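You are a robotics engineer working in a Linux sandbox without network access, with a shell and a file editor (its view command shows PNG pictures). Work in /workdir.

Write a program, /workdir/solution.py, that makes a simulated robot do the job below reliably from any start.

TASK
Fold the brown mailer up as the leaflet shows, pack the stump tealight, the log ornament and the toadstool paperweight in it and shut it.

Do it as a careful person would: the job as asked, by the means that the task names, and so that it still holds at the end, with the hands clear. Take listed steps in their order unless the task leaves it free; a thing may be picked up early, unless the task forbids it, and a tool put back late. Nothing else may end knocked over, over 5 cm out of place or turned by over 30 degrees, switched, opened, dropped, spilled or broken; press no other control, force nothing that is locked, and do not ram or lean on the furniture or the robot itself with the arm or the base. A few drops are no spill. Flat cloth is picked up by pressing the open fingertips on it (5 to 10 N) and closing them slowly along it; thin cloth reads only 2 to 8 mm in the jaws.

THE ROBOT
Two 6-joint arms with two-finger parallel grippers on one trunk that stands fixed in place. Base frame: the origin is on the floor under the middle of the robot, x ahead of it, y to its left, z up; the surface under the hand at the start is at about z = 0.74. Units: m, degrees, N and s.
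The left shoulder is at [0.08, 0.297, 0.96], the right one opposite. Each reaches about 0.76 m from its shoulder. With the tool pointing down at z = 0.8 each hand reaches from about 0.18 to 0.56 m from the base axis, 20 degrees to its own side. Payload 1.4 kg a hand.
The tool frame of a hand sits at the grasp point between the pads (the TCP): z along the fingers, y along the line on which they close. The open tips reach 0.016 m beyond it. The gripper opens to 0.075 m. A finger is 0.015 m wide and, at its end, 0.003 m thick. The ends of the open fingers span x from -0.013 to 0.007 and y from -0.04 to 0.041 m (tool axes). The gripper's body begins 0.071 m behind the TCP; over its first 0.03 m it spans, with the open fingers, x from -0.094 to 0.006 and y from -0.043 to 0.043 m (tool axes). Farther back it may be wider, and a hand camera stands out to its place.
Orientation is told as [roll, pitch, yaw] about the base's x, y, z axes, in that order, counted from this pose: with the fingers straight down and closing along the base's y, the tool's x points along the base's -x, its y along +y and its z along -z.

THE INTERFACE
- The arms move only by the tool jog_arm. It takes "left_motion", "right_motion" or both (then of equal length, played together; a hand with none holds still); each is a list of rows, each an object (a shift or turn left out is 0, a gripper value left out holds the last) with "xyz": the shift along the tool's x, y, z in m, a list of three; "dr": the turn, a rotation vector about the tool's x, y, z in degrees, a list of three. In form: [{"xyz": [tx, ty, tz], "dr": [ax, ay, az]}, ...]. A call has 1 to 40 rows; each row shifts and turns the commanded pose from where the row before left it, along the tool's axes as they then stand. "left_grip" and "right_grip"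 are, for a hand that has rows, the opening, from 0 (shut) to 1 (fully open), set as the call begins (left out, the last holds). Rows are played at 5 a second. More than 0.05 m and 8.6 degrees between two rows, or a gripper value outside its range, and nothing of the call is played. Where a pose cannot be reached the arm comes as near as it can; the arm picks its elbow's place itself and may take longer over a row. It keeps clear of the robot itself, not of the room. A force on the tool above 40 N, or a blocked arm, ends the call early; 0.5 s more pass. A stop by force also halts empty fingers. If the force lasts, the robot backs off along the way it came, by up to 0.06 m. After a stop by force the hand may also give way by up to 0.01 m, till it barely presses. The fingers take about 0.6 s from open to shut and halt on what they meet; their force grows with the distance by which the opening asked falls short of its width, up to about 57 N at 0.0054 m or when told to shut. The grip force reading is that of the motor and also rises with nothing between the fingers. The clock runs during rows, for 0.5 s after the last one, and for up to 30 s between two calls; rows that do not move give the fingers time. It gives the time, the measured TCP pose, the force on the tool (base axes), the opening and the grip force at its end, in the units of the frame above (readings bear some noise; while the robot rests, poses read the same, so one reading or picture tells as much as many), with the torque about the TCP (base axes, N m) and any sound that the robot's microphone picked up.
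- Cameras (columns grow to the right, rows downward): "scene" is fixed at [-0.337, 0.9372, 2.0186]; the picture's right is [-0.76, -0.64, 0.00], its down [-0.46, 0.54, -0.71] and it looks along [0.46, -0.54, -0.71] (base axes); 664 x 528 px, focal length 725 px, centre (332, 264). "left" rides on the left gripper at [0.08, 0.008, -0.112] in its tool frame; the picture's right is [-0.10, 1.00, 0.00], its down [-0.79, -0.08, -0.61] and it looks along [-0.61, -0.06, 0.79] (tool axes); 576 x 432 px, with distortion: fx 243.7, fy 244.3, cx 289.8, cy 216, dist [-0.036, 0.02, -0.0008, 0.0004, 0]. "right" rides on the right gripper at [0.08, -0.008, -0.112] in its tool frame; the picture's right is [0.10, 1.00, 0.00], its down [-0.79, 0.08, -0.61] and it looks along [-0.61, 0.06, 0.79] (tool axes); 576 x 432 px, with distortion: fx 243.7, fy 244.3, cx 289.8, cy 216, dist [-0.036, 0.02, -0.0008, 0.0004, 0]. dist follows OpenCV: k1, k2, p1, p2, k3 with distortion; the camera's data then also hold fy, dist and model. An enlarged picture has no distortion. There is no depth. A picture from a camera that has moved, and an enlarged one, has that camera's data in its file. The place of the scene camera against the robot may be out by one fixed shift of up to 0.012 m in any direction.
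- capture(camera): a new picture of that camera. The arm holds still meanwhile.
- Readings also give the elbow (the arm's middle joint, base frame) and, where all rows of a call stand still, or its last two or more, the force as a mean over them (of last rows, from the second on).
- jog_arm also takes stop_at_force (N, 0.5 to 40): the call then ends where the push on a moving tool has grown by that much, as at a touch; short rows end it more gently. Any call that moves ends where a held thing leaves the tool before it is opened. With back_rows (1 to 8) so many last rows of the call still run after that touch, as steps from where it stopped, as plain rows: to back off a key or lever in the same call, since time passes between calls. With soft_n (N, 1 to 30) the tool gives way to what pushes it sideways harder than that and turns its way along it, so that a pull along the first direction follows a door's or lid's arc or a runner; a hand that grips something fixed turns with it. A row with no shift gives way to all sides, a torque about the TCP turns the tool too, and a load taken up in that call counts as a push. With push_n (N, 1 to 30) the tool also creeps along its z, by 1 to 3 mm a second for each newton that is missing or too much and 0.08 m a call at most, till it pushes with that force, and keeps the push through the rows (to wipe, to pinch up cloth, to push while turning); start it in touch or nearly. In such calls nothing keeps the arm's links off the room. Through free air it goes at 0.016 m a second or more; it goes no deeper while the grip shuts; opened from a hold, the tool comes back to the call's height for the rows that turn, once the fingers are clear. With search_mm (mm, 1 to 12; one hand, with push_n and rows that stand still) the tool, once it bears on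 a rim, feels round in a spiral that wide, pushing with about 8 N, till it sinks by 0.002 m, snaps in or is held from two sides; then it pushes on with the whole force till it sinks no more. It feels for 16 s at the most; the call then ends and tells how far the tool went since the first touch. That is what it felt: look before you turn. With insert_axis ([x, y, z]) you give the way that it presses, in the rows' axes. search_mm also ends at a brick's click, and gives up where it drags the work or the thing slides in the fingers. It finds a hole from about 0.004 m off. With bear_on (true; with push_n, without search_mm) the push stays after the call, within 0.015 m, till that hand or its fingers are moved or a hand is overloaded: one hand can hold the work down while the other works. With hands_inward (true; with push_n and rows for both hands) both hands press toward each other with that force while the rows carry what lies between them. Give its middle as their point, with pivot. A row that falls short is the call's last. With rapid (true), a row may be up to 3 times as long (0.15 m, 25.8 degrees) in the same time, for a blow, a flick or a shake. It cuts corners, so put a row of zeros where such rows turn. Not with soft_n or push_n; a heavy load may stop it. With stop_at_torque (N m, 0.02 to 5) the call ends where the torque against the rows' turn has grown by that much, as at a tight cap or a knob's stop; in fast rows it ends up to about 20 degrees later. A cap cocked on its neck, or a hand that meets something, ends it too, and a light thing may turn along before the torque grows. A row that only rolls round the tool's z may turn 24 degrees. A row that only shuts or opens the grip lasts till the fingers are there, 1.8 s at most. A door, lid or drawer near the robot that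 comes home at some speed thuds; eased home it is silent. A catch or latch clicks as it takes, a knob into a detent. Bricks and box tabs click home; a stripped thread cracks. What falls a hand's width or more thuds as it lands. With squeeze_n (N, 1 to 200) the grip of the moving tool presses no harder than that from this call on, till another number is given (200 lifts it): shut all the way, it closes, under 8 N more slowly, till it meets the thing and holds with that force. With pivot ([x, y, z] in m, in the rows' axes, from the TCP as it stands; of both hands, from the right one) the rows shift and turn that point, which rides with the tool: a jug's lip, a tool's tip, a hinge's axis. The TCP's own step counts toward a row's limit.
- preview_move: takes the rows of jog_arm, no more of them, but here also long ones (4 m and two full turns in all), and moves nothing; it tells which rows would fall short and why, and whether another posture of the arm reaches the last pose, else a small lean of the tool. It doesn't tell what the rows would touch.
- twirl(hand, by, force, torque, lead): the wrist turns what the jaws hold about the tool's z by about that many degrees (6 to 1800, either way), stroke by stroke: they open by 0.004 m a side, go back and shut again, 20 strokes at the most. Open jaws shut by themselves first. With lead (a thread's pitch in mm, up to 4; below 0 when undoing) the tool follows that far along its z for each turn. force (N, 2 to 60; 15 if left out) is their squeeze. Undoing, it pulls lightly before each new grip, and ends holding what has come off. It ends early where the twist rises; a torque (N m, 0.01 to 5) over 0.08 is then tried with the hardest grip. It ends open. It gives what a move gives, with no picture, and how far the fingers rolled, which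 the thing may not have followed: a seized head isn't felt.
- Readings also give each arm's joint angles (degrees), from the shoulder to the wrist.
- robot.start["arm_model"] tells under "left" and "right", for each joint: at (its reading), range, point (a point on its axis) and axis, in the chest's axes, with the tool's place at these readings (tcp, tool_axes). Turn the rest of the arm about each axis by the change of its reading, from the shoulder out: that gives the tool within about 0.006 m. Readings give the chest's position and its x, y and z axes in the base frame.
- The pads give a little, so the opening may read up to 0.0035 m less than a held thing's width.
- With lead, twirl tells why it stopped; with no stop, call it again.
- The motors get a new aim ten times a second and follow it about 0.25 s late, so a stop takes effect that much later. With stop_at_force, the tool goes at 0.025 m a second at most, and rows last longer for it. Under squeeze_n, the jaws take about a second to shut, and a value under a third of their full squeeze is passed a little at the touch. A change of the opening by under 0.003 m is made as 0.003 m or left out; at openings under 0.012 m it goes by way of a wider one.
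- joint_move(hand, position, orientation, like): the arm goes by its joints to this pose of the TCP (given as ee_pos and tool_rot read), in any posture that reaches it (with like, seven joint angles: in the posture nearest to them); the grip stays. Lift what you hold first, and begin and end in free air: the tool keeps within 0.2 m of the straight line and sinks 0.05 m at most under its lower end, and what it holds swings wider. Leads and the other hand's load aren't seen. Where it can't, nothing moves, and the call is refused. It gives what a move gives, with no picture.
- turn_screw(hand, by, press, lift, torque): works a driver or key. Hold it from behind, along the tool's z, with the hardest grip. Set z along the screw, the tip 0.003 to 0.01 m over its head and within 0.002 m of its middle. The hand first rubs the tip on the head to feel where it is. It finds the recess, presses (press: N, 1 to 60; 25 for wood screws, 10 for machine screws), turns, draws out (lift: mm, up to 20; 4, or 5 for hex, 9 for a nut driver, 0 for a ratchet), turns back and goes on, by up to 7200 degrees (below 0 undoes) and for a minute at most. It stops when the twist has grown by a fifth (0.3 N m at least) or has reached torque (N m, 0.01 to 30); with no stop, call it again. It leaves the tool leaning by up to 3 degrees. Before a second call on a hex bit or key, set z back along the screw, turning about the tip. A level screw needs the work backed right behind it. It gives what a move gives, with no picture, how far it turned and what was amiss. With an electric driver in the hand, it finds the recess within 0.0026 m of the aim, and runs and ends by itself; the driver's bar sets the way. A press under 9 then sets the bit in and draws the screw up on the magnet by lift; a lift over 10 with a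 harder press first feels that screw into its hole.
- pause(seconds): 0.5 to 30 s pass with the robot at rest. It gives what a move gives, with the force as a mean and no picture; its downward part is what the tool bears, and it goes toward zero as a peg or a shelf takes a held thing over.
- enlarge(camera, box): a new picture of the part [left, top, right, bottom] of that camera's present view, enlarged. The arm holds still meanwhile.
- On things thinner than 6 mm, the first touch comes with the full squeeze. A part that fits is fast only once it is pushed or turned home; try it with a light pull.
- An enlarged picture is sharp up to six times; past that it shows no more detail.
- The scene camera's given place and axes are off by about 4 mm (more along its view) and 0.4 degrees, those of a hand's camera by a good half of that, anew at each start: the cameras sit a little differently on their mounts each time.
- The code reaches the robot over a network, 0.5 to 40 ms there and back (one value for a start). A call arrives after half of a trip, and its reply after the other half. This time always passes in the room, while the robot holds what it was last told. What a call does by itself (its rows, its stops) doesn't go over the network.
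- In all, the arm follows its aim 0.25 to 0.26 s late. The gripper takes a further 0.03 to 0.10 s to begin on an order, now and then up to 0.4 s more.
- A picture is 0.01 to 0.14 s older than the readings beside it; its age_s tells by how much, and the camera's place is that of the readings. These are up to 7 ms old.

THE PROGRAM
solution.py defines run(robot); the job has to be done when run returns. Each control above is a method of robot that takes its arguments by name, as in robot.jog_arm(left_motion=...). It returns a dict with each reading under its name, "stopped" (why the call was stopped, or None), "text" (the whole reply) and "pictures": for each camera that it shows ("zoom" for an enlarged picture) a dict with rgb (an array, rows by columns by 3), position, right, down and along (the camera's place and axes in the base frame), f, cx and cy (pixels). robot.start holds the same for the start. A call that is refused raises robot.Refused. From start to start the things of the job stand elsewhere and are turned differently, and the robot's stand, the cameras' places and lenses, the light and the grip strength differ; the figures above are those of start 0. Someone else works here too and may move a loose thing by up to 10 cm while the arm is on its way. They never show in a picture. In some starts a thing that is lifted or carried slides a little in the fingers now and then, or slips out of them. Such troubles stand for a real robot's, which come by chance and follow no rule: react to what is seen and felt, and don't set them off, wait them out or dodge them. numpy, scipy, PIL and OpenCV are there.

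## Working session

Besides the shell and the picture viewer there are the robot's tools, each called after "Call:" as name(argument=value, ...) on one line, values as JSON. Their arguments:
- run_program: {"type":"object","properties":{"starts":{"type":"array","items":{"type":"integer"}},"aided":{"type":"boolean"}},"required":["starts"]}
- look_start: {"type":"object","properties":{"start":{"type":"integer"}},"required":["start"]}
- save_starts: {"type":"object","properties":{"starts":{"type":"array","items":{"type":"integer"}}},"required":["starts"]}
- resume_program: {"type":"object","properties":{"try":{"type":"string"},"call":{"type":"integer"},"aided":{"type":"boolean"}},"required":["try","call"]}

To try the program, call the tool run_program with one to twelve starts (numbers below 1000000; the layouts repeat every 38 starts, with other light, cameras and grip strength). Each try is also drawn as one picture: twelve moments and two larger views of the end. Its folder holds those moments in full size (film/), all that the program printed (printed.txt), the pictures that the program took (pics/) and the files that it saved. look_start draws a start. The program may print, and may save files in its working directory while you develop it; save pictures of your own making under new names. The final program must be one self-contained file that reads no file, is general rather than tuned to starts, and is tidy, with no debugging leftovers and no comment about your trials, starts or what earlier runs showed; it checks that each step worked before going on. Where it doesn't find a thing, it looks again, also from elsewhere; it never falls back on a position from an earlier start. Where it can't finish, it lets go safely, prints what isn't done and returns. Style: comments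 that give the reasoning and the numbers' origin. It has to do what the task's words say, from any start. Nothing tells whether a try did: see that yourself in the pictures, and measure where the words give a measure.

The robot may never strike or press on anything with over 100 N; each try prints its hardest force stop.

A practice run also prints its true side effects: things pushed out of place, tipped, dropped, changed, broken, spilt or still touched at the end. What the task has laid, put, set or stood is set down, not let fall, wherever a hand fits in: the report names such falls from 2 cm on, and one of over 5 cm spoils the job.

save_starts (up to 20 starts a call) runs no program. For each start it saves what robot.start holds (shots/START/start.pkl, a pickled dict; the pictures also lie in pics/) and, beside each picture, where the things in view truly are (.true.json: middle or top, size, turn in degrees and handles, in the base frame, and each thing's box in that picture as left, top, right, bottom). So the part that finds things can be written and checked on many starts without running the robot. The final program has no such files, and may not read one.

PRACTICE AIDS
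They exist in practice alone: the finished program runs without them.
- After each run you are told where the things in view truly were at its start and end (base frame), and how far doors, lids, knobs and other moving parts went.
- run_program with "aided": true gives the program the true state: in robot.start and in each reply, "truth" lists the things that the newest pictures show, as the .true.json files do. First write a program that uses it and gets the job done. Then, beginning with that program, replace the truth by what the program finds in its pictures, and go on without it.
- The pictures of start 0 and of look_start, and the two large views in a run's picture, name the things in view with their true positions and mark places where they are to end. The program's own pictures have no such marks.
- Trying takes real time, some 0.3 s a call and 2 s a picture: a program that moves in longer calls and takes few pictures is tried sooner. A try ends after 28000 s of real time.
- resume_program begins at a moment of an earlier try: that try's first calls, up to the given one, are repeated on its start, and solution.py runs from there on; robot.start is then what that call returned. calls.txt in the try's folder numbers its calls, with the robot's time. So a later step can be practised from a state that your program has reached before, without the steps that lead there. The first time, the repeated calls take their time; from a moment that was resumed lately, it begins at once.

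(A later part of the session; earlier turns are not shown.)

```bash
cd /workdir && wc -l src/*.py dev/*.py && cat dev/y0.py
```

```text
  209 src/a_geom.py
  120 src/b_belief.py
  213 src/c_vision.py
  170 src/d_motion.py
  102 src/e_job.py
   25 dev/e1.py
   17 dev/e2.py
   19 dev/e3.py
   43 dev/e4.py
   20 dev/e5.py
   30 dev/kin.py
   80 dev/lib0.py
   57 dev/mailer.py
   78 dev/x0.py
   48 dev/x1.py
   20 dev/x2.py
   26 dev/x3.py
   27 dev/x4.py
   36 dev/x5.py
  150 dev/y0.py
   11 dev/y1.py
 1501 total
TCP = np.zeros(3); L, R = HANDS
def truth(s, name, r=None):
    for t in (r or s.robot.start)['truth']:
        if t['name'].startswith(name): return np.array(t['centre']) * 1000, t['yaw']
def shift_item(s, h, p, q, yaw=0):
    A = attitude(yaw); P = lambda xy, z: (np.array([*xy[:2], TABLE + z]) - A @ TIP, A)
    s.move({h: [P(p, 90), P(p, 35)]}, grip={h: 75}); s.move({h: [P(p, 4)]}, step=10)
    s.move({}, grip={h: 0}, rest=5, squeeze_n=15); log('item width', s.opening(h))
    s.move({h: [P(p, 14), P(q, 14)]}); s.move({h: [P(q, 3)]}, step=5); s.move({}, grip={h: 75}, rest=2); s.move({h: [P(q, 90)]})
def polar(s, h, crease, a, r, roll, tip=TIP, axial=0, normal=0, off=0, lean=0):
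    return s.at(h, s.lane, crease + r * cos(a) + off * sin(a), 1.5 + r * sin(a) - off * cos(a), 0, lean, roll, tip, (0, -axial * cos(a) - normal * sin(a), normal * cos(a) - axial * sin(a)))
def engage(s, h, E, push, roll=20):
    s.move({h: [s.pad(h, E + 20, 50, roll), s.pad(h, E + 7, 12, roll)]}, grip={h: 25})
    s.move({h: [s.pad(h, E + 7, 1, roll, (0, -2))]}, step=5)
    s.move({h: [s.pad(h, E, 1, roll, (-p, -d)) for p, d in ((3, 4), (6, 4), (push, 3), (push, 1))]}, step=8)
def moment(s, h): log('      M', s.reply[h + '_moment'])
def tilt_base(s):
    s.lane = -28
    s.anchor(R, 72, ahead=-28, load=22, push=5)
    engage(s, L, 112, 10)
    s.move({L: [polar(s, L, -54, a, 165, 20, PAD, 10, min(1.5, a / 6)) for a in (1, 4, 10, 20, 32, 45, 56)]}, step=45)
    s.move({L: [polar(s, L, -54, a, 165, 20, PAD, f) for a, f in ((45, 5), (35, 3), (27, 0))] + [polar(s, L, -54, 27, 190, 30, PAD)]}, step=20)
def crease_front(s, a):
    s.move({L: [polar(s, L, -54, a, 205, 62, TCP)]}, grip={L: 40}); s.look(L)
    s.move({L: [polar(s, L, -54, a, 153, 62, TCP)]}, step=20)
    s.move({}, grip={L: 0}, rest=5, squeeze_n=30); s.say('pinched', [L])
    s.unanchor(R, 72, ahead=-28)
    s.move({L: [s.at(L, s.lane, 54 + 45 * cos(w), 1.5 + 45 * sin(w), 0, 0, 90 - w, TCP, (0, 0, -4)) for w in (30, 40, 52)]}, step=10)
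    s.move({L: [polar(s, L, 54, 28, 45, 62, TCP)]}, step=10)
    s.move({}, grip={L: 25}, rest=2)
    s.move({L: [polar(s, L, 54, 28, 95, 62, TCP)]})
def hold(s, h, out, roll, load=22, push=0, high=70):
    s.move({h: [s.at(h, s.lane, out, high, 0, 0, roll), s.at(h, s.lane, out, 18, 0, 0, roll)]}, grip={h: 0})
    s.move({h: [s.at(h, s.lane, out, 3, 0, 0, roll), s.at(h, s.lane, out, 5, 0, 0, roll, force=(0, -push, -load))]}, step=7, swing=3)
def know(s, **angles):
    for k, v in angles.items(): s.belief.reset(s.belief.index(k.replace('_', ' ')), v, 6)
def end(h): return '+' if h == R else '-'
def back_wall(s):
    s.lane = 0
    s.move({L: [s.at(L, 0, 120, 90, 0, 0, 45)]})
    hold(s, L, 32, 54, push=1)
    s.move({R: [s.at(R, 0, 150, 150, 45, 15, 20), s.at(R, 0, 310, 110, 0, 0, 45), s.at(R, 0, 295, 25, 0, 0, 45), s.at(R, 0, 250, 12, 0, 0, 45)]}, grip={R: 0})
    s.move({R: [polar(s, R, 54, a, r, 45, off=3, normal=150 / r) for a, r in ((15, 195), (30, 195), (45, 195), (60, 195), (75, 190), (85, 150), (90, 100), (92, 45))]}, step=25)
    s.move({R: [polar(s, R, 54, a, 42, 45, off=3, normal=4.5) for a in (105, 125)]}, step=12)
    for a, f in ((140, 7), (150, 10), (160, 13), (168, 15)): s.move({R: [polar(s, R, 54, a, 46, 35, off=3, normal=f)]}, step=10)
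    s.shot(0, 0, 80, 220)
    s.move({R: [polar(s, R, 54, a, 45, 45, off=3) for a in (145, 125, 105, 85, 70)] + [s.at(R, 0, 140, 60, 0, 0, 45)]}, step=15); know(s, back=78)
    s.move({L: [s.at(L, 0, 30, 12, 0, 0, 50), s.at(L, 0, 100, 60, 0, 0, 48), s.at(L, -30, 150, 60, 0, 0, 48)]})
def front_wall(s):
    s.move({R: [s.at(R, 0, 170, 245, 0, 25, 35), s.at(R, 30, -10, 245, 0, 35, 20), s.at(R, 30, -15, 170, 0, 25, 0), s.at(R, 30, 10, 60, 0, 20, 0), s.at(R, 30, 20, 18, 0, 20, 0)]})
    s.move({R: [s.at(R, 30, 20, 3, 0, 20, 0), s.at(R, 30, 20, 5, 0, 20, 0, force=(0, -1, -22))]}, step=7, swing=3)
    s.lane = -30
    s.move({L: [s.at(L, s.lane, 125, 10, 0, 0, 48), s.at(L, s.lane, 99, 7, 0, 0, 48)]}, step=20)
    s.move({L: [polar(s, L, 54, a, r, 55, off=3, normal=4.5) for a, r in ((15, 42), (30, 44), (45, 48), (60, 52), (75, 54), (90, 54), (110, 52), (125, 50))]}, step=12)
    for a, f in ((140, 7), (150, 10), (160, 13), (168, 15)): s.move({L: [polar(s, L, 54, a, 48, 45, off=3, normal=f)]}, step=10)
    s.shot(0, 0, 30, 220)
    s.move({L: [polar(s, L, 54, a, 45, 45, off=3) for a in (145, 125, 105, 85, 70)] + [s.at(L, 0, 140, 80, 0, 0, 40), s.at(L, 0, 300, 170, 0, 10, 30)]}, step=15); know(s, front=78)
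    s.move({R: [s.at(R, 30, 18, 20, 0, 20, 0), s.at(R, 30, -20, 80, 0, 20, 0)]})
def quarter(s, target):
    b = s.belief; start = b.x[b.at['mailer']].copy()
    s.move({R: [s.at(R, 30, -62, 80, 0, 15, 0)]}, grip={R: 40})
    s.move({R: [s.at(R, 30, -60, 30, 0, 15, 0), s.at(R, 30, -54, 30, 0, 15, 0)]}, step=15)
    s.move({}, grip={R: 0}, rest=5, squeeze_n=30); s.say('pinched', [R])
    M, o = b.frame(); p, Q = s.goal[R]; p, Q = M.T @ (p - o), M.T @ Q
    def held(x, y, yaw, z=0): return rz(yaw) @ p + (x, y, TABLE + z), rz(yaw) @ Q
    s.move({R: [held(*k, 6) for k in s.route(start, target)] + [held(*target)]}, step=25, swing=6)
    s.move({}, grip={R: 30}, rest=2); b.reset(b.at['mailer'], target, [8, 8, 3])
    s.move({R: [lifted(s.goal[R], 70)]})
def survey(s):
    s.move({h: [s.at(h, -40, 200, 150, 50, 10, 0)] for h in HANDS})
    s.observe(s.look('scene', s.scene_box(s.place((0, 20, 60)), 230)))
    for h in HANDS: s.observe(s.look(h))
def ear(s, h, sign):
    name = 'back' if sign > 0 else 'front'; wall = s.belief.angles()[name]; e0 = s.belief.angles()[name + ' ear' + end(h)]
    def pose(e, f=0, r=40, dz=0, lean=0, gap=6):
        att = [np.interp(e, (0, 45, 90, 130, 165), k) for k in (((0, 0, 0, 0, 0), (5, 5, 25, 40, 45), (45, 50, 45, 38, 33)) if sign > 0 else ((0, 0, -25, -30, -35), (5, 5, 0, -10, -15), (45, 50, 48, 45, 42)))]
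        w = min(90, wall + np.interp(e, (0, 20, 70, 110), (0, 12, 8, 0)))
        def world(out, up, inward): return np.array([sign * (up * cos(w) - inward * sin(w)), out, up * sin(w) + inward * cos(w)])
        push = world(-sin(e), 0, cos(e))
        return s.at(h, *((sign * 54, 89.8, 1.5 + dz) + world(r * cos(e), 17, r * sin(e)) - gap * push), *np.add(att, (0, lean, 0)), force=f * push)
    g = 20 if sign > 0 else 38
    s.move({h: [pose(e0, 0, 75, 70, 20 * (sign > 0), g), pose(e0, 0, 60, 25, 0, g), pose(e0, 0, 42, 10, 0, g)]}, grip={h: 0})
    for es in ((e0, 5, 20, 40, 60, 80), (100, 120, 140, 155, 165)):
        s.move({h: [pose(e, 2.5) for e in es]}, step=12)
    s.move({h: [pose(e) for e in (140, 110, 80, 60)] + [pose(60, 0, 60, 60, 10, 25)]}, step=15)
    know(s, **{('back ear' if sign > 0 else 'front ear') + end(h): 88})
def planar(s, h):
    p, R = s.pose(h); return p, np.degrees(np.arctan2(R[1, 1], R[0, 1]))
def clamp(s, h, load=18):
    b = s.belief; a = -54 - 40 * cos(b.angles()['front'])
    P = lambda z, a=-54, out=45: s.at(h, a, out, z, 90, 35, 0)
    s.move({h: [s.at(h, a, 150, 125, 70, 25, 0), P(95, a, 60)]}, grip={h: 40}); s.move({h: [P(27, a), P(27)]}, step=25)
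    s.move({}, grip={h: 0}, rest=5, squeeze_n=45); know(s, front=90)
    s.grip_pose = s.goal[h]; s.holder = h
    brace(s, 0, load)
def brace(s, push, load=18):
    h = s.holder; W, _ = s.bench()
    s.move({h: [pressing(h, s.grip_pose, TIP, W @ (0, -SIDE[h] * push, -load))]}, step=15, swing=4)
def unclamp(s):
    h = s.holder; brace(s, 0, 0)
    s.move({}, grip={h: 30}, rest=2); know(s, front=85)
    s.move({h: [s.at(h, -54, 60, 95, 90, 35, 0), s.at(h, -50, 170, 140, 70, 20, 0)]})
def ears(s, h):
    ear(s, h, 1); ear(s, h, -1)
def on_flap(s, h, o, t, roll, tip=TIP, f=0, gap=3, r=40):
    d = lambda a: np.array([cos(a), sin(a)]); psi = o + t
    out, z = (93.3, 1.5) + 59 * d(o) + 6.7 * d(o + .6 * t) + r * d(psi) - gap * d(psi + 90)
    return s.at(h, 0, out, z, 0, min(30, o / 2.5), roll, tip, (0, *(f * d(psi + 90))))
def raise_side(s, h):
    s.lane = 0
    s.move({h: [s.at(h, 0, 225, 110, 0, 0, 20)]})
    engage(s, h, 216.5, 9)
    s.move({h: [s.pad(h, 154 + 61 * cos(a), 1.5 + 60 * sin(a), 20, (-f, 0)) for a, f in ((2, 9), (8, 9), (20, 9), (35, 8), (48, 6), (60, 5), (70, 4))]}, step=20)
    s.move({h: [s.pad(h, 195, 50, 20), s.pad(h, 225, 55, 20), s.pad(h, 250, 85, 30)]}, step=20)
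    if not need(s, 18, 'top' + end(h), 'inner' + end(h)): raise Failed
    s.move({h: [s.at(h, 0, 245, 20, 0, 0, 50), s.at(h, 0, 200, 10, 0, 0, 50)]}, grip={h: 0}, step=20)
    s.move({h: [on_flap(s, h, o, t, 50, f=1.2) for o, t in ((0, 25), (15, 35), (30, 38), (45, 38), (60, 38), (75, 38), (92, 38))]}, step=20)
    s.move({h: [on_flap(s, h, o, 25, 50) for o in (80, 60, 45, 35)] + [s.at(h, 0, 220, 70, 0, 15, 55), s.at(h, -20, 225, 140, 0, 15, 30)]}, step=25)
    if not need(s, 30, 'outer' + end(h)): raise Failed
    know(s, **{'outer' + end(h): 44, 'top' + end(h): 15, 'inner' + end(h): 12})
def upright(s, h):
    P = lambda a, out, z=108: s.at(h, a, out, z, 0, 20, 45)
    s.move({h: [P(20, 190, 135), P(130, 175, 115), P(130, 105)]}, grip={h: 0})
    s.move({h: [P(46, 105)]}, step=15)
    s.move({h: [P(85, 105), P(85, 175, 125), P(20, 190, 135)]}, step=25); know(s, back=84)
def roll_side(s, h, o0=44, t0=30):
    K = np.array([0, -29, 17.5])
    s.move({h: [s.at(h, 0, 235, 110, 0, 15, 55), on_flap(s, h, o0, t0, 58, K, 0, 30)]}, grip={h: 58})
    s.move({h: [on_flap(s, h, o, t, roll, K, f) for o, t, roll, f in ((o0, t0, 58, 0), (70, t0 + 8, 52, 1), (90, 45, 45, 2), (90, 58, 35, 2.5), (90, 72, 25, 2.5), (90, 90, 10, 3), (90, 110, 0, 3), (90, 130, 0, 3), (90, 145, 0, 3))]}, step=12)
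    P = lambda z, o=0, d=0: s.at(h, 0, 95, z, 0, 30, -10, force=(0, o, -d))
    s.move({h: [P(16, 0, 2)]}, grip={h: 40}, rest=1)
    s.move({}, grip={h: 0}, rest=10, squeeze_n=17)
    brace(s, 3, 22)
    s.move({h: [P(18, 4, 4), P(16, 9, 10)]}, step=12); s.move({h: [P(14, 11, 16)]}, step=12)
    s.move({h: [P(18)]}, step=20); brace(s, 0, 18)
    s.move({}, grip={h: 35}, rest=2)
    s.move({h: [s.at(h, -4, 91, 85, 0, 30)]}); s.move({}, grip={h: 0}, rest=2)
    s.move({h: [s.at(h, -4, 89, 64, 0, 30)]}, step=10); s.move({h: [s.at(h, -4, 89, 64, 0, 30, force=(0, 0, -20))]}, step=12)
    s.move({h: [s.at(h, -4, 89, 68, 0, 30), s.at(h, -15, 95, 100, 0, 30), s.at(h, -40, 190, 140, 30, 20, 10)]}, step=25)
    know(s, **{k + end(h): 90 for k in ('outer', 'top', 'inner', 'front ear', 'back ear')}, back=87)
def need(s, least, *names):
    if not isinstance(s, Lab): return True
    s.shot(120 * (1 if names[0][-1] == '+' else -1), 0, 30, 60); t = true_angles(s.robot.last); log('   need', least, {k: t.get(k) for k in names}, short(t))
    return sum(t.get(k, least / len(names)) for k in names) >= least
def inside(s, h, load=22, push=0):
    P = lambda z, f=None: s.at(h, -8, 40, z, 0, 30, 12, force=f)
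    s.move({h: [s.at(h, -20, 130, 125, 0, 30, 12), P(100), P(18)]}, grip={h: 0}); s.move({h: [P(4), P(6, (0, -push, -load))]}, step=12, swing=3)
def outside(s, h):
    s.move({h: [s.at(h, -8, 40, 10, 0, 30, 12)]}, step=20)
    s.move({h: [s.at(h, -12, 42, 100, 0, 30, 12), s.at(h, -25, 170, 135, 0, 25, 15)]})
```

```bash
cd /workdir && cat dev/y1.py && cat dev/x0.py && cat build.sh resume.sh L LL t1.py
```

```text
def run(robot):
  s = robot if isinstance(robot, Job) else Lab(robot); b = s.belief
  know(s, **{k + e: -28 for k in ('front ear', 'back ear') for e in '+-'})
  try:
    inside(s, L); ears(s, R); s.move({R: [s.at(R, -25, 170, 135, 0, 25, 15)]}); outside(s, L); know(s, back=74, front=78)
    inside(s, R); ears(s, L); s.mark('ears'); raise_side(s, L); outside(s, R)
    inside(s, L); raise_side(s, R); outside(s, L); s.mark('raised'); know(s, front=72)
    clamp(s, L); upright(s, R); roll_side(s, R); s.mark('side+')
    if not need(s, 80, 'outer+'): raise Failed
    unclamp(s); clamp(s, R); roll_side(s, L); unclamp(s); s.shot(0, 0, 40, 170); s.mark('sides')
  except Failed: log('FAILED')


# ---- development helpers
import builtins, pickle, time
np.set_printoptions(precision=1, suppress=True, linewidth=200)
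_log = open('log.txt', 'w')
_states = open('states.pkl', 'wb') if _log.name == 'log.txt' else None
def log(*a): builtins.print(*a, file=_log, flush=True)
TN = {'front wall': 'front', 'back wall': 'back', 'lid': 'lid', 'tuck flap': 'tuck'}
for _a, _e in (('right', '+'), ('left', '-')):
    TN.update({_a + ' front ear': 'front ear' + _e, _a + ' back ear': 'back ear' + _e, _a + ' outer wall': 'outer' + _e, _a + ' wall top': 'top' + _e, _a + ' inner wall': 'inner' + _e, _a + ' wing': 'wing' + _e, _a + ' lid wing': 'wing' + _e})
def true_angles(r):
    return {TN.get(t['name'][13:], t['name']): t['now'] for t in r.get('truth', []) if 'now' in t}
def true_mailer(r):
    for t in r.get('truth', []):
        if t['name'] == 'brown mailer': return np.array([t['centre'][0] * 1000, t['centre'][1] * 1000, t['yaw'], t['tilt']])
def short(d, lim=1.5): return ' '.join('%s%d' % (k.replace('front ear', 'fe').replace('back ear', 'be') + ':', round(v)) for k, v in d.items() if abs(v) > lim)
def ints(a): return '-' if a is None else '(' + ','.join('%d' % round(k) for k in a) + ')'
CAL = ((-40, 160, 130, 45, 0, 0), (30, 160, 70, 95, 0, -20), (-20, 140, 60, 80, 25, 15), (-50, 140, 70, 30, 25, -25), (-40, 90, 70, -15, 10, 25), (10, 130, 60, 5, -5, -5))
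STATE = None
class Spy:
    def __init__(s, robot): s.robot = robot; s.n = 0; s.start = robot.start; s.Refused = robot.Refused
    def __getattr__(s, name):
        def call(**kw):
            r = getattr(s.robot, name)(**kw); s.n += 1; s.last = r
            odd = [l for l in r['text'].split('\n') if l and not l.startswith(('time', 'left_', 'right_', 'chest', 'stops so far', 'left joints allow', 'right joints allow'))]
            if odd and name not in ('capture', 'enlarge'): log('   #%d' % s.n, name, len(kw.get('left_motion', kw.get('right_motion', ()))), ' | '.join(odd)[:300])
            return r
        return call
class Lab(Job):
    n = 0; tag = ''
    def __init__(s, robot):
        super().__init__(Spy(robot))
        if STATE: s.restore()
    def state(s):
        return pickle.dumps({**{k: v for k, v in s.__dict__.items() if k not in ('robot', 'reply', 'last_fit', 'belief')}, 'call': s.robot.n, 'belief': s.belief.__dict__, 'scene0': {**s.scene0, 'rgb': np.broadcast_to(np.uint8(0), s.scene0['rgb'].shape).shape}})
    def mark(s, name):
        log('MARK', name, s.robot.n); open('mark_%s.pkl' % name, 'wb').write(s.state())
    def restore(s):
        import zlib, base64
        d = pickle.loads(zlib.decompress(base64.b64decode(STATE))); s.belief.__dict__.update(d.pop('belief')); s.robot.n = d.pop('call'); s.__dict__.update(d)
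        if isinstance(s.scene0['rgb'], tuple): s.scene0['rgb'] = np.zeros(s.scene0['rgb'], np.uint8)
    def move(s, paths, *a, **kw):
        for h, w in paths.items():
            m = min(joint_margin(h, *p) for p in w)
            if m < 2: log('   MARGIN', h, round(m), [None if joints(h, *p) is None else ints(joints(h, *p)[0]) for p in w if joint_margin(h, *p) == m][:1])
        pickle.dump((s.robot.n, s.state()), _states); _states.flush()
        ok = super().move(paths, *a, **kw)
        import sys
        s.say(sys._getframe(1).f_code.co_name + ':%d' % s.robot.n, paths)
        return ok
    def say(s, tag, hands=()):
        r = s.reply; o = ['%.0fs' % r['time'], tag]; W, og = s.bench()
        for h in hands:
            m = np.array([1, SIDE[h], 1]); p, R = s.goal[h]
            o += [h[0].upper(), ints(m * (W.T @ (p + R @ TIP - og))) + '>' + ints(s.spot(h)), 'F' + ints(-m * (W.T @ s.force(h))), 'w%.0f' % s.opening(h)]
        log(*o, '|', short(true_angles(r)), ints(true_mailer(r)))
    def shot(s, u=0, v=0, z=20, radius=130):
        return s.look('scene', s.scene_box(s.place((u, v, z)), radius))
    def observe(s, view, *a, **kw):
        s.keep(view); x0 = s.belief.x.copy(); sh = super().observe(view, *a, **kw); b = s.belief; tr = true_angles(s.robot.last)
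        log('   see', s.robot.n, view.name, '%.2f' % sh, 'moved', (b.x - x0)[b.at['mailer']], 'err', short({k: v - tr[k] for k, v in b.angles().items() if k in tr}, 2.5))
        return sh
    def keep(s, view, tag=''):
        pickle.dump(dict(view={k: v for k, v in view.__dict__.items() if k not in ('warmth', 'hue')}, x=s.belief.x, P=s.belief.P, reply={k: v for k, v in s.robot.last.items() if k != 'pictures'}, tag=tag), open('view%03d.pkl' % s.robot.n, 'wb'))
    def cheat(s, spread=2):
        for k, v in true_angles(s.reply).items():
            if k in CREASES: s.belief.reset(s.belief.index(k), v, spread if abs(v) > 1 else .3)
    def calibrate(s):
        b = s.belief
        s.move({h: [(np.array([300, 400 * SIDE[h], 950.]), attitude(-20 * SIDE[h]))] for h in HANDS}, grip={'left': 0, 'right': 0})
        view = s.look('scene'); p, sc = find_blank(b, view)
        b.reset(b.at['mailer'], p, [12, 12, 2]); log('blank', np.array(p), sc, s.observe(view), s.observe(s.shot(0, 70, 0, 230)), true_mailer(s.reply))
        c = s.place((0, 50, 0)); c[:2] = c[:2].clip([390, -40], [420, 50])
        for dx, dy, z, yaw, lean, roll in CAL:
            s.move({h: [(c + [dx, dy * SIDE[h], z], attitude(-yaw * SIDE[h], lean, -roll * SIDE[h]))] for h in HANDS})
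            for h in HANDS: s.observe(s.look(h))
        log('mailer', b.x[b.at['mailer']], true_mailer(s.reply))
#!/bin/bash
# usage: build.sh devfile...   (no argument: the final program)
cd /workdir; cat src/*.py > solution.py; if [ $# -gt 0 ]; then cat dev/x0.py >> solution.py; for f in "$@"; do cat dev/$f.py >> solution.py; done; fi; python3 -m py_compile solution.py
#!/bin/bash
# usage: resume.sh runprefix mark|callnumber devfile...
cd /workdir; r=$(ls -d runs/$1* | head -1); m=$2; shift; shift; ./build.sh "$@"
python3 - <<F
import zlib,base64,pickle
if '$m'.isdigit():
    f=open('$r/states.pkl','rb'); b=None
    while True:
        try: n,x=pickle.load(f)
        except EOFError: break
        if n==int('$m'): b=x
else: b=open('$r/mark_$m.pkl','rb').read()
open('solution.py','a').write('\nSTATE=%r\n'%base64.b64encode(zlib.compress(b)))
print('$r','call',pickle.loads(b)['call'])
F
#!/bin/bash
# L run-prefix [from-pattern]: log without the calibration part
for d in /workdir/runs/$1*; do echo "== $d"; awk -v p="${2:-^mailer|^MARK}" 'f; $0~p{f=1}' $d/log.txt | cut -c1-${W:-210}; done
#!/bin/bash
W=430 /workdir/L $1 . | sed "s/fe-:-[0-9]* //; s/be-:-[0-9]* //; s/|.*(/(/; s/'[a-z]* ear+': [0-9.]*,*//g; s/'wing+': [0-9.]*,*//"
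exec(open('dry.py').read()); exec(open('dev/y0.py').read()); exec(open('dev/y1.py').read())
s=Dry(421,0,-90,{'back':80,'front':84})
for h in HANDS: s.goal[h]=s.at(h,-40,200,150,50,10,0)
s.skip=('inner','top','front ear','back ear')
run(s); print(s.t)
```

```bash
cd /workdir && cat src/a_geom.py src/b_belief.py
```

```text
import cv2
import numpy as np
from scipy.ndimage import gaussian_filter1d, map_coordinates

# Lengths are in mm and angles in degrees everywhere but at the robot's interface.

# ------------------------------------------------------------------ rotations

UP = np.array([0., 0., 1.])
DOWNWARD = np.diag([-1., 1., -1.])      # the tool's axes at roll = pitch = yaw = 0


def turn(vector):
    """Rotation matrix of a rotation vector."""
    return cv2.Rodrigues(np.radians(np.asarray(vector, float)))[0]


def turn_vector(R):
    return np.degrees(cv2.Rodrigues(np.ascontiguousarray(R))[0][:, 0])


def rx(angle):
    return turn((angle, 0, 0))


def ry(angle):
    return turn((0, angle, 0))


def rz(angle):
    return turn((0, 0, angle))


def cos(angle):
    return np.cos(np.radians(angle))


def sin(angle):
    return np.sin(np.radians(angle))


def wrap(angle):
    return (angle + 180) % 360 - 180


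def unit(v):
    return v / np.linalg.norm(v, axis=-1, keepdims=True)


def cross(a, b):
    """np.cross for single vectors, without its overhead."""
    return np.array([a[1] * b[2] - a[2] * b[1], a[2] * b[0] - a[0] * b[2], a[0] * b[1] - a[1] * b[0]])


def attitude(yaw, lean=0, roll=0):
    """Tool axes. The fingers' fins point toward yaw and the camera sits opposite; lean
    swings the tips toward yaw, roll swings them toward yaw + 90."""
    return rz(yaw) @ rx(roll) @ ry(-lean) @ DOWNWARD


def blend(a, b, share):
    """The pose that lies this share of the way from a to b."""
    return a[0] + share * (b[0] - a[0]), a[1] @ turn(share * turn_vector(a[1].T @ b[1]))


# ------------------------------------------------------------------- the arms

HANDS = ('left', 'right')
SIDE = {'left': 1, 'right': -1}
# Link sizes and joint ranges are those of robot.start["arm_model"], the ranges less 2 degrees.
# The elbow is also kept bent: near full stretch it cannot follow its command.
WRIST = np.array([-44., 0., -166.3])    # where the last two axes meet, in the tool frame
UPPER_ARM, FOREARM, WRIST_LINK = 264., 252.3, 74.
JOINT_RANGE = np.array([[-145, 145], [-88, 118], [25, 175], [-88, 88], [-88, 88], [-118, 118]])


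def joints(hand, p, R):
    """Angles, points and axes of the six joints for a tool pose; None if it is out of reach."""
    wrist = p + R @ WRIST
    foot = np.array([60., 300. * SIDE[hand], 960.])
    swing = np.arctan2(wrist[1] - foot[1], wrist[0] - foot[0])
    out = np.array([np.cos(swing), np.sin(swing), 0.])
    across = np.array([-out[1], out[0], 0.])
    z = R[:, 2]
    link_pitch = np.arctan2(z @ out, z[2]) % (2 * np.pi)
    link = np.sin(link_pitch) * out + np.cos(link_pitch) * UP
    fifth = cross(link, across)
    shoulder, fourth = foot + 20 * out, wrist - WRIST_LINK * link
    span = fourth - shoulder
    length = np.linalg.norm(span)
    cosine = (UPPER_ARM ** 2 + length ** 2 - FOREARM ** 2) / (2 * UPPER_ARM * length)
    if abs(cosine) > 1:
        return None
    upper_pitch = np.arctan2(span @ out, span[2]) - np.arccos(cosine)
    elbow = shoulder + UPPER_ARM * (np.sin(upper_pitch) * out + np.cos(upper_pitch) * UP)
    fore = fourth - elbow
    fore_pitch = np.arctan2(fore @ out, fore[2]) % (2 * np.pi) + np.radians(13.76)   # the forearm's crank
    spin = np.arctan2(-R[:, 0] @ cross(z, fifth), -R[:, 0] @ fifth)
    angles = np.degrees([swing, upper_pitch, fore_pitch - upper_pitch, link_pitch - fore_pitch,
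                         np.arcsin(np.clip(z @ across, -1, 1)), spin])
    return (angles, np.array([foot, shoulder, elbow, fourth, wrist, wrist]),
            np.array([UP, across, across, across, fifth, z]))


def joint_margin(hand, p, R):
    """Degrees left to the nearest joint limit."""
    solution = joints(hand, p, R)
    if solution is None:
        return -99.
    return np.minimum(solution[0] - JOINT_RANGE[:, 0], JOINT_RANGE[:, 1] - solution[0]).min()


def block(x0, x1, y0, y1, z0, z1):
    return np.array([[x, y, z] for x in (x0, x1) for y in (y0, y1) for z in (z0, z1)], float)


def fingers(opening):
    """The fingers and their carrier as convex pieces in the tool frame."""
    def cut(side, z, x0, x1, thickness):
        return [[x, side * (opening / 2 + y), z] for x in (x0, x1) for y in (0, thickness)]
    pieces = [block(-94, 6, -43, 43, -92, -68)]
    for s in (1, -1):
        pieces.append(np.array(cut(s, 16, -7, 5, 2.5) + cut(s, -10, -28, 6, 7) + cut(s, -42, -58, 6, 19), float))
        pieces.append(np.array(cut(s, -42, -58, 6, 19) + cut(s, -58, -96, 6, 19) + cut(s, -68, -96, 6, 19), float))
    return pieces


# ----------------------------------------------------------------- the mailer

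# The blank, measured on enlarged pictures of it lying flat. Its frame has the origin on the
# table under the middle of the base, u along the base's length and v toward the lid.
TABLE = 740.
CARD = 3.


def cut_blank():
    """name: (parent panel, a point of the crease, its axis, outline), parents first."""
    def symmetric(half):
        return half + [(-u, v) for u, v in half][::-1]
    ear = [(89.8, 56.5), (137, 56.5), (141, 60.5), (141, 95.5), (116, 110.5), (89.8, 110.5)]
    wing = [(82.2, 116), (90, 116), (98, 119.5), (106, 125), (119, 139), (133, 160), (133, 194), (82.2, 211)]
    outer = [(93.3, -55.3), (152.3, -55.3), (152.3, 55.3), (93.3, 55.3)]
    top = [(152.3, -52), (159, -51.5), (159, 51.5), (152.3, 52)]
    inner = [(159, -51.5), (217.5, -48.8), (217.5, 48.8), (159, 51.5)]
    tuck = [(78, 218), (78, 249), (76.3, 257.4), (71.6, 264.6), (64.4, 269.3), (56, 271)]
    front = [(3.5, -103.5), (8, -107), (10, -113), (91.3, -113), (91.3, -54)]
    panels = {'base': (None, (0, 0), (0, 0), symmetric([(93.3, -54), (93.3, 54)])),
              'front': ('base', (0, -54), (-1, 0), symmetric(front)),
              'back': ('base', (0, 54), (1, 0), symmetric([(91.3, 54), (91.3, 113)])),
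              'lid': ('back', (0, 113), (1, 0), symmetric([(82.5, 113), (82.5, 218)])),
              'tuck': ('lid', (0, 218), (1, 0), symmetric(tuck))}
    for end, s in (('+', 1), ('-', -1)):
        for name, parent, crease, outline, flip in (
                ('front ear', 'front', 89.8, ear, -1), ('back ear', 'back', 89.8, ear, 1),
                ('wing', 'lid', 82.2, wing, 1), ('outer', 'base', 93.3, outer, 1),
                ('top', 'outer' + end, 152.3, top, 1), ('inner', 'top' + end, 159, inner, 1)):
            panels[name + end] = (parent, (s * crease, 0), (0, -s), [(s * u, flip * v) for u, v in outline][::s * flip])
    return {name: (parent, np.array([*point, 0.]), np.array([*axis, 0.]), np.array(outline, float))
            for name, (parent, point, axis, outline) in panels.items()}


PANELS = cut_blank()
CREASES = list(PANELS)[1:]
SLOTS = [np.array([(u - 2.2, v - 11), (u - 2.2, v + 11), (u + 2.2, v + 11), (u + 2.2, v - 11)])
         for u in (-87.3, 87.3) for v in (-28.5, 28.5)]


def fold(angles):
    """Per panel the (R, t) that carries a point of the flat blank's mid-plane into the mailer's frame."""
    placed = {'base': (np.eye(3), UP * CARD / 2)}
    for name in CREASES:
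        parent, point, axis, _ = PANELS[name]
        (R, t), Q = placed[parent], turn(axis * angles.get(name, 0))
        placed[name] = R @ Q, R @ (point - Q @ point) + t
    return placed


def within(outline, points):
    a, b = outline[None], np.roll(outline, -1, 0)[None]
    x, y = points[:, :1], points[:, 1:2]
    with np.errstate(divide='ignore', invalid='ignore'):
        left_of = x < a[..., 0] + (y - a[..., 1]) * (b[..., 0] - a[..., 0]) / (b[..., 1] - a[..., 1])
    return (((a[..., 1] > y) != (b[..., 1] > y)) & left_of).sum(1) % 2 == 1


def rim(outline, step=4.):
    """Points along an anticlockwise outline, and the outward normal at each."""
    points, normals = [], []
    for a, b in zip(outline, np.roll(outline, -1, 0)):
        count = max(1, round(np.linalg.norm(b - a) / step))
        points += [a + (b - a) * (i + .5) / count for i in range(count)]
        normals += [unit(b - a) @ [[0, -1], [1, 0]]] * count
    return np.array(points), np.array(normals)


def cut_edges():
    """Per panel, points on its cut edges with their outward normals."""
    edges = {}
    for name, (*_, outline) in PANELS.items():
        points, normals = rim(outline)
        cut = ~np.any([within(other[3], points + .6 * normals) for other in PANELS.values()], 0)
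        if name.startswith('inner'):        # the tabs stand out of this edge
            cut &= ~((abs(points[:, 0]) > 217) & (abs(abs(points[:, 1]) - 29) < 12))
        parts = [(points[cut], normals[cut])] + [rim(slot) for slot in SLOTS if name == 'base']
        edges[name] = tuple(np.pad(np.concatenate(part), ((0, 0), (0, 1))) for part in zip(*parts))
    return edges


EDGES = cut_edges()


# ------------------------------------------------- what is known of the errors

def tool_reading(reply, hand):
    roll, pitch, yaw = reply[hand + '_tool_rot']
    return np.array(reply[hand + '_ee_pos']) * 1000, rz(yaw) @ ry(pitch) @ rx(roll) @ DOWNWARD


def hinge_twist(point, axis):
    """(w, v) such that a point X moves by w x X + v for each degree about this axis."""
    return np.radians(np.r_[axis, cross(point, axis)])


class Belief:
    """A Gaussian over the arms' and cameras' errors, the mailer's place and its crease angles.

    The hands lie several degrees off their readings, mostly through offsets of the joints and
    flex under the arm's weight. Every picture of the mailer, whose shape is known, measures that."""

    def __init__(self):
        terms = [('scene', 0, [5, 5, 7, .5, .5, .5]),           # shift and turn, as the cameras are specified
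                 ('jitter', 0, [1] * 6),                        # what is left over, anew for each picture
                 ('mailer', 0, [300, 300, 180]),
                 ('creases', 0, [.2] * len(CREASES))]
        for hand in HANDS:
            terms += [(hand + ' offset', 0, [3] * 6),
                      (hand + ' flex', [0, .05, 0, .55, .75, 2], [.01, .1, .1, .3, .3, 1]),     # degrees per N m
                      (hand + ' foot', [0, 0, 0, 0, -.6, 0], [9, 7, 5, .4, .4, .01]),
                      (hand + ' mount', 0, [1.5, 1.5, 2.5, .2, .2, .2])]
        self.at, means, spreads = {}, [], []
        for name, mean, spread in terms:
            self.at[name] = slice(len(means), len(means) + len(spread))
            means += list(np.broadcast_to(mean, len(spread)))
            spreads += spread
        self.x, self.P = np.array(means, float), np.diag(np.square(spreads))

    def index(self, crease):
        return self.at['creases'].start + CREASES.index(crease)

    def reset(self, where, mean, spread):
        """Forget these terms and start them anew."""
        where = np.atleast_1d(np.arange(len(self.x))[where])
        self.P[where, :] = self.P[:, where] = 0
        self.x[where], self.P[where, where] = mean, np.square(spread)

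    def loosen(self, where, spread):
        where = np.atleast_1d(np.arange(len(self.x))[where])
        self.P[where, where] += np.square(spread)

    def angles(self, x=None):
        return dict(zip(CREASES, (self.x if x is None else x)[self.at['creases']]))

    def frame(self, x=None):
        """The mailer's (R, t) in the base frame."""
        cx, cy, yaw = (self.x if x is None else x)[self.at['mailer']]
        return rz(yaw), np.array([cx, cy, TABLE])

    def arm_error(self, hand, p, R, x):
        """The rigid motion (Q, t) from the read to the true hand, and its twists by the terms."""
        twists = np.zeros((len(x), 6))
        solution = joints(hand, p, R)
        if solution is None:
            return np.eye(3), np.zeros(3), twists
        _, points, axes = solution
        # The links' weights in N, where they act, and the last joint that carries each.
        weights = ((14.4, points[1:3].mean(0), 1), (9.6, points[2:4].mean(0), 2), (4.6, points[3:5].mean(0), 3),
                   (3.9, points[4], 4), (7.4, p + R @ [-40, 0, -100], 5))
        foot = x[self.at[hand + ' foot']]
        Q = turn(foot[3:])
        t = points[0] - Q @ points[0] + foot[:3]
        twists[self.at[hand + ' foot']] = np.r_[np.eye(6)[3:], [hinge_twist(points[0], a) for a in np.eye(3)]]
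        for j, (offset, flex) in enumerate(zip(x[self.at[hand + ' offset']], x[self.at[hand + ' flex']])):
            torque = sum(-w * cross(c - points[j], UP) @ axes[j] for w, c, last in weights if last >= j) / 1000
            twist = hinge_twist(Q @ points[j] + t, Q @ axes[j])
            twists[self.at[hand + ' offset'].start + j] = twist
            twists[self.at[hand + ' flex'].start + j] = twist * torque
            step = turn(axes[j] * (offset + flex * torque))
            Q, t = Q @ step, t + Q @ (points[j] - step @ points[j])
        return Q, t, twists

    def true_pose(self, hand, p, R):
        Q, t, _ = self.arm_error(hand, p, R, self.x)
        return Q @ p + t, Q @ R

    def read_pose(self, hand, p, R):
        """The reading at which the hand truly has this pose."""
        guess = p, R
        for _ in range(4):
            Q, t, _ = self.arm_error(hand, *guess, self.x)
            guess = Q.T @ (p - t), Q.T @ R
        return guess

    def camera(self, view, x):
        """The true place and axes of a view's camera, and their twists by the terms."""
        if view.name == 'scene':
            Q, t, twists = np.eye(3), np.zeros(3), np.zeros((len(x), 6))
        else:
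            Q, t, twists = self.arm_error(view.name, *view.tool, x)
        c, R = Q @ view.position + t, Q @ view.axes
        for term in ('scene' if view.name == 'scene' else view.name + ' mount', 'jitter'):
            error = x[self.at[term]]
            c, R = c + R @ error[:3], R @ turn(error[3:])
            twists[self.at[term]] = np.r_[np.c_[np.zeros((3, 3)), R.T], [hinge_twist(c, a) for a in R.T]]
        return c, R, twists

    def panels(self, x):
        """Per panel its (R, t) in the base frame and its twists by the terms."""
        M, origin = self.frame(x)
        twists = np.zeros((len(x), 6))
        twists[self.at['mailer']] = [*np.eye(6)[3:5], hinge_twist(origin, UP)]
        placed = {}
        for name, (R, t) in fold(self.angles(x)).items():
            R, t = M @ R, M @ t + origin
            parent, point, axis, _ = PANELS[name]
            if parent:
                twists = placed[parent][2].copy()
                twists[self.index(name)] = hinge_twist(R @ point + t, R @ axis)
            placed[name] = R, t, twists
        return placed
```

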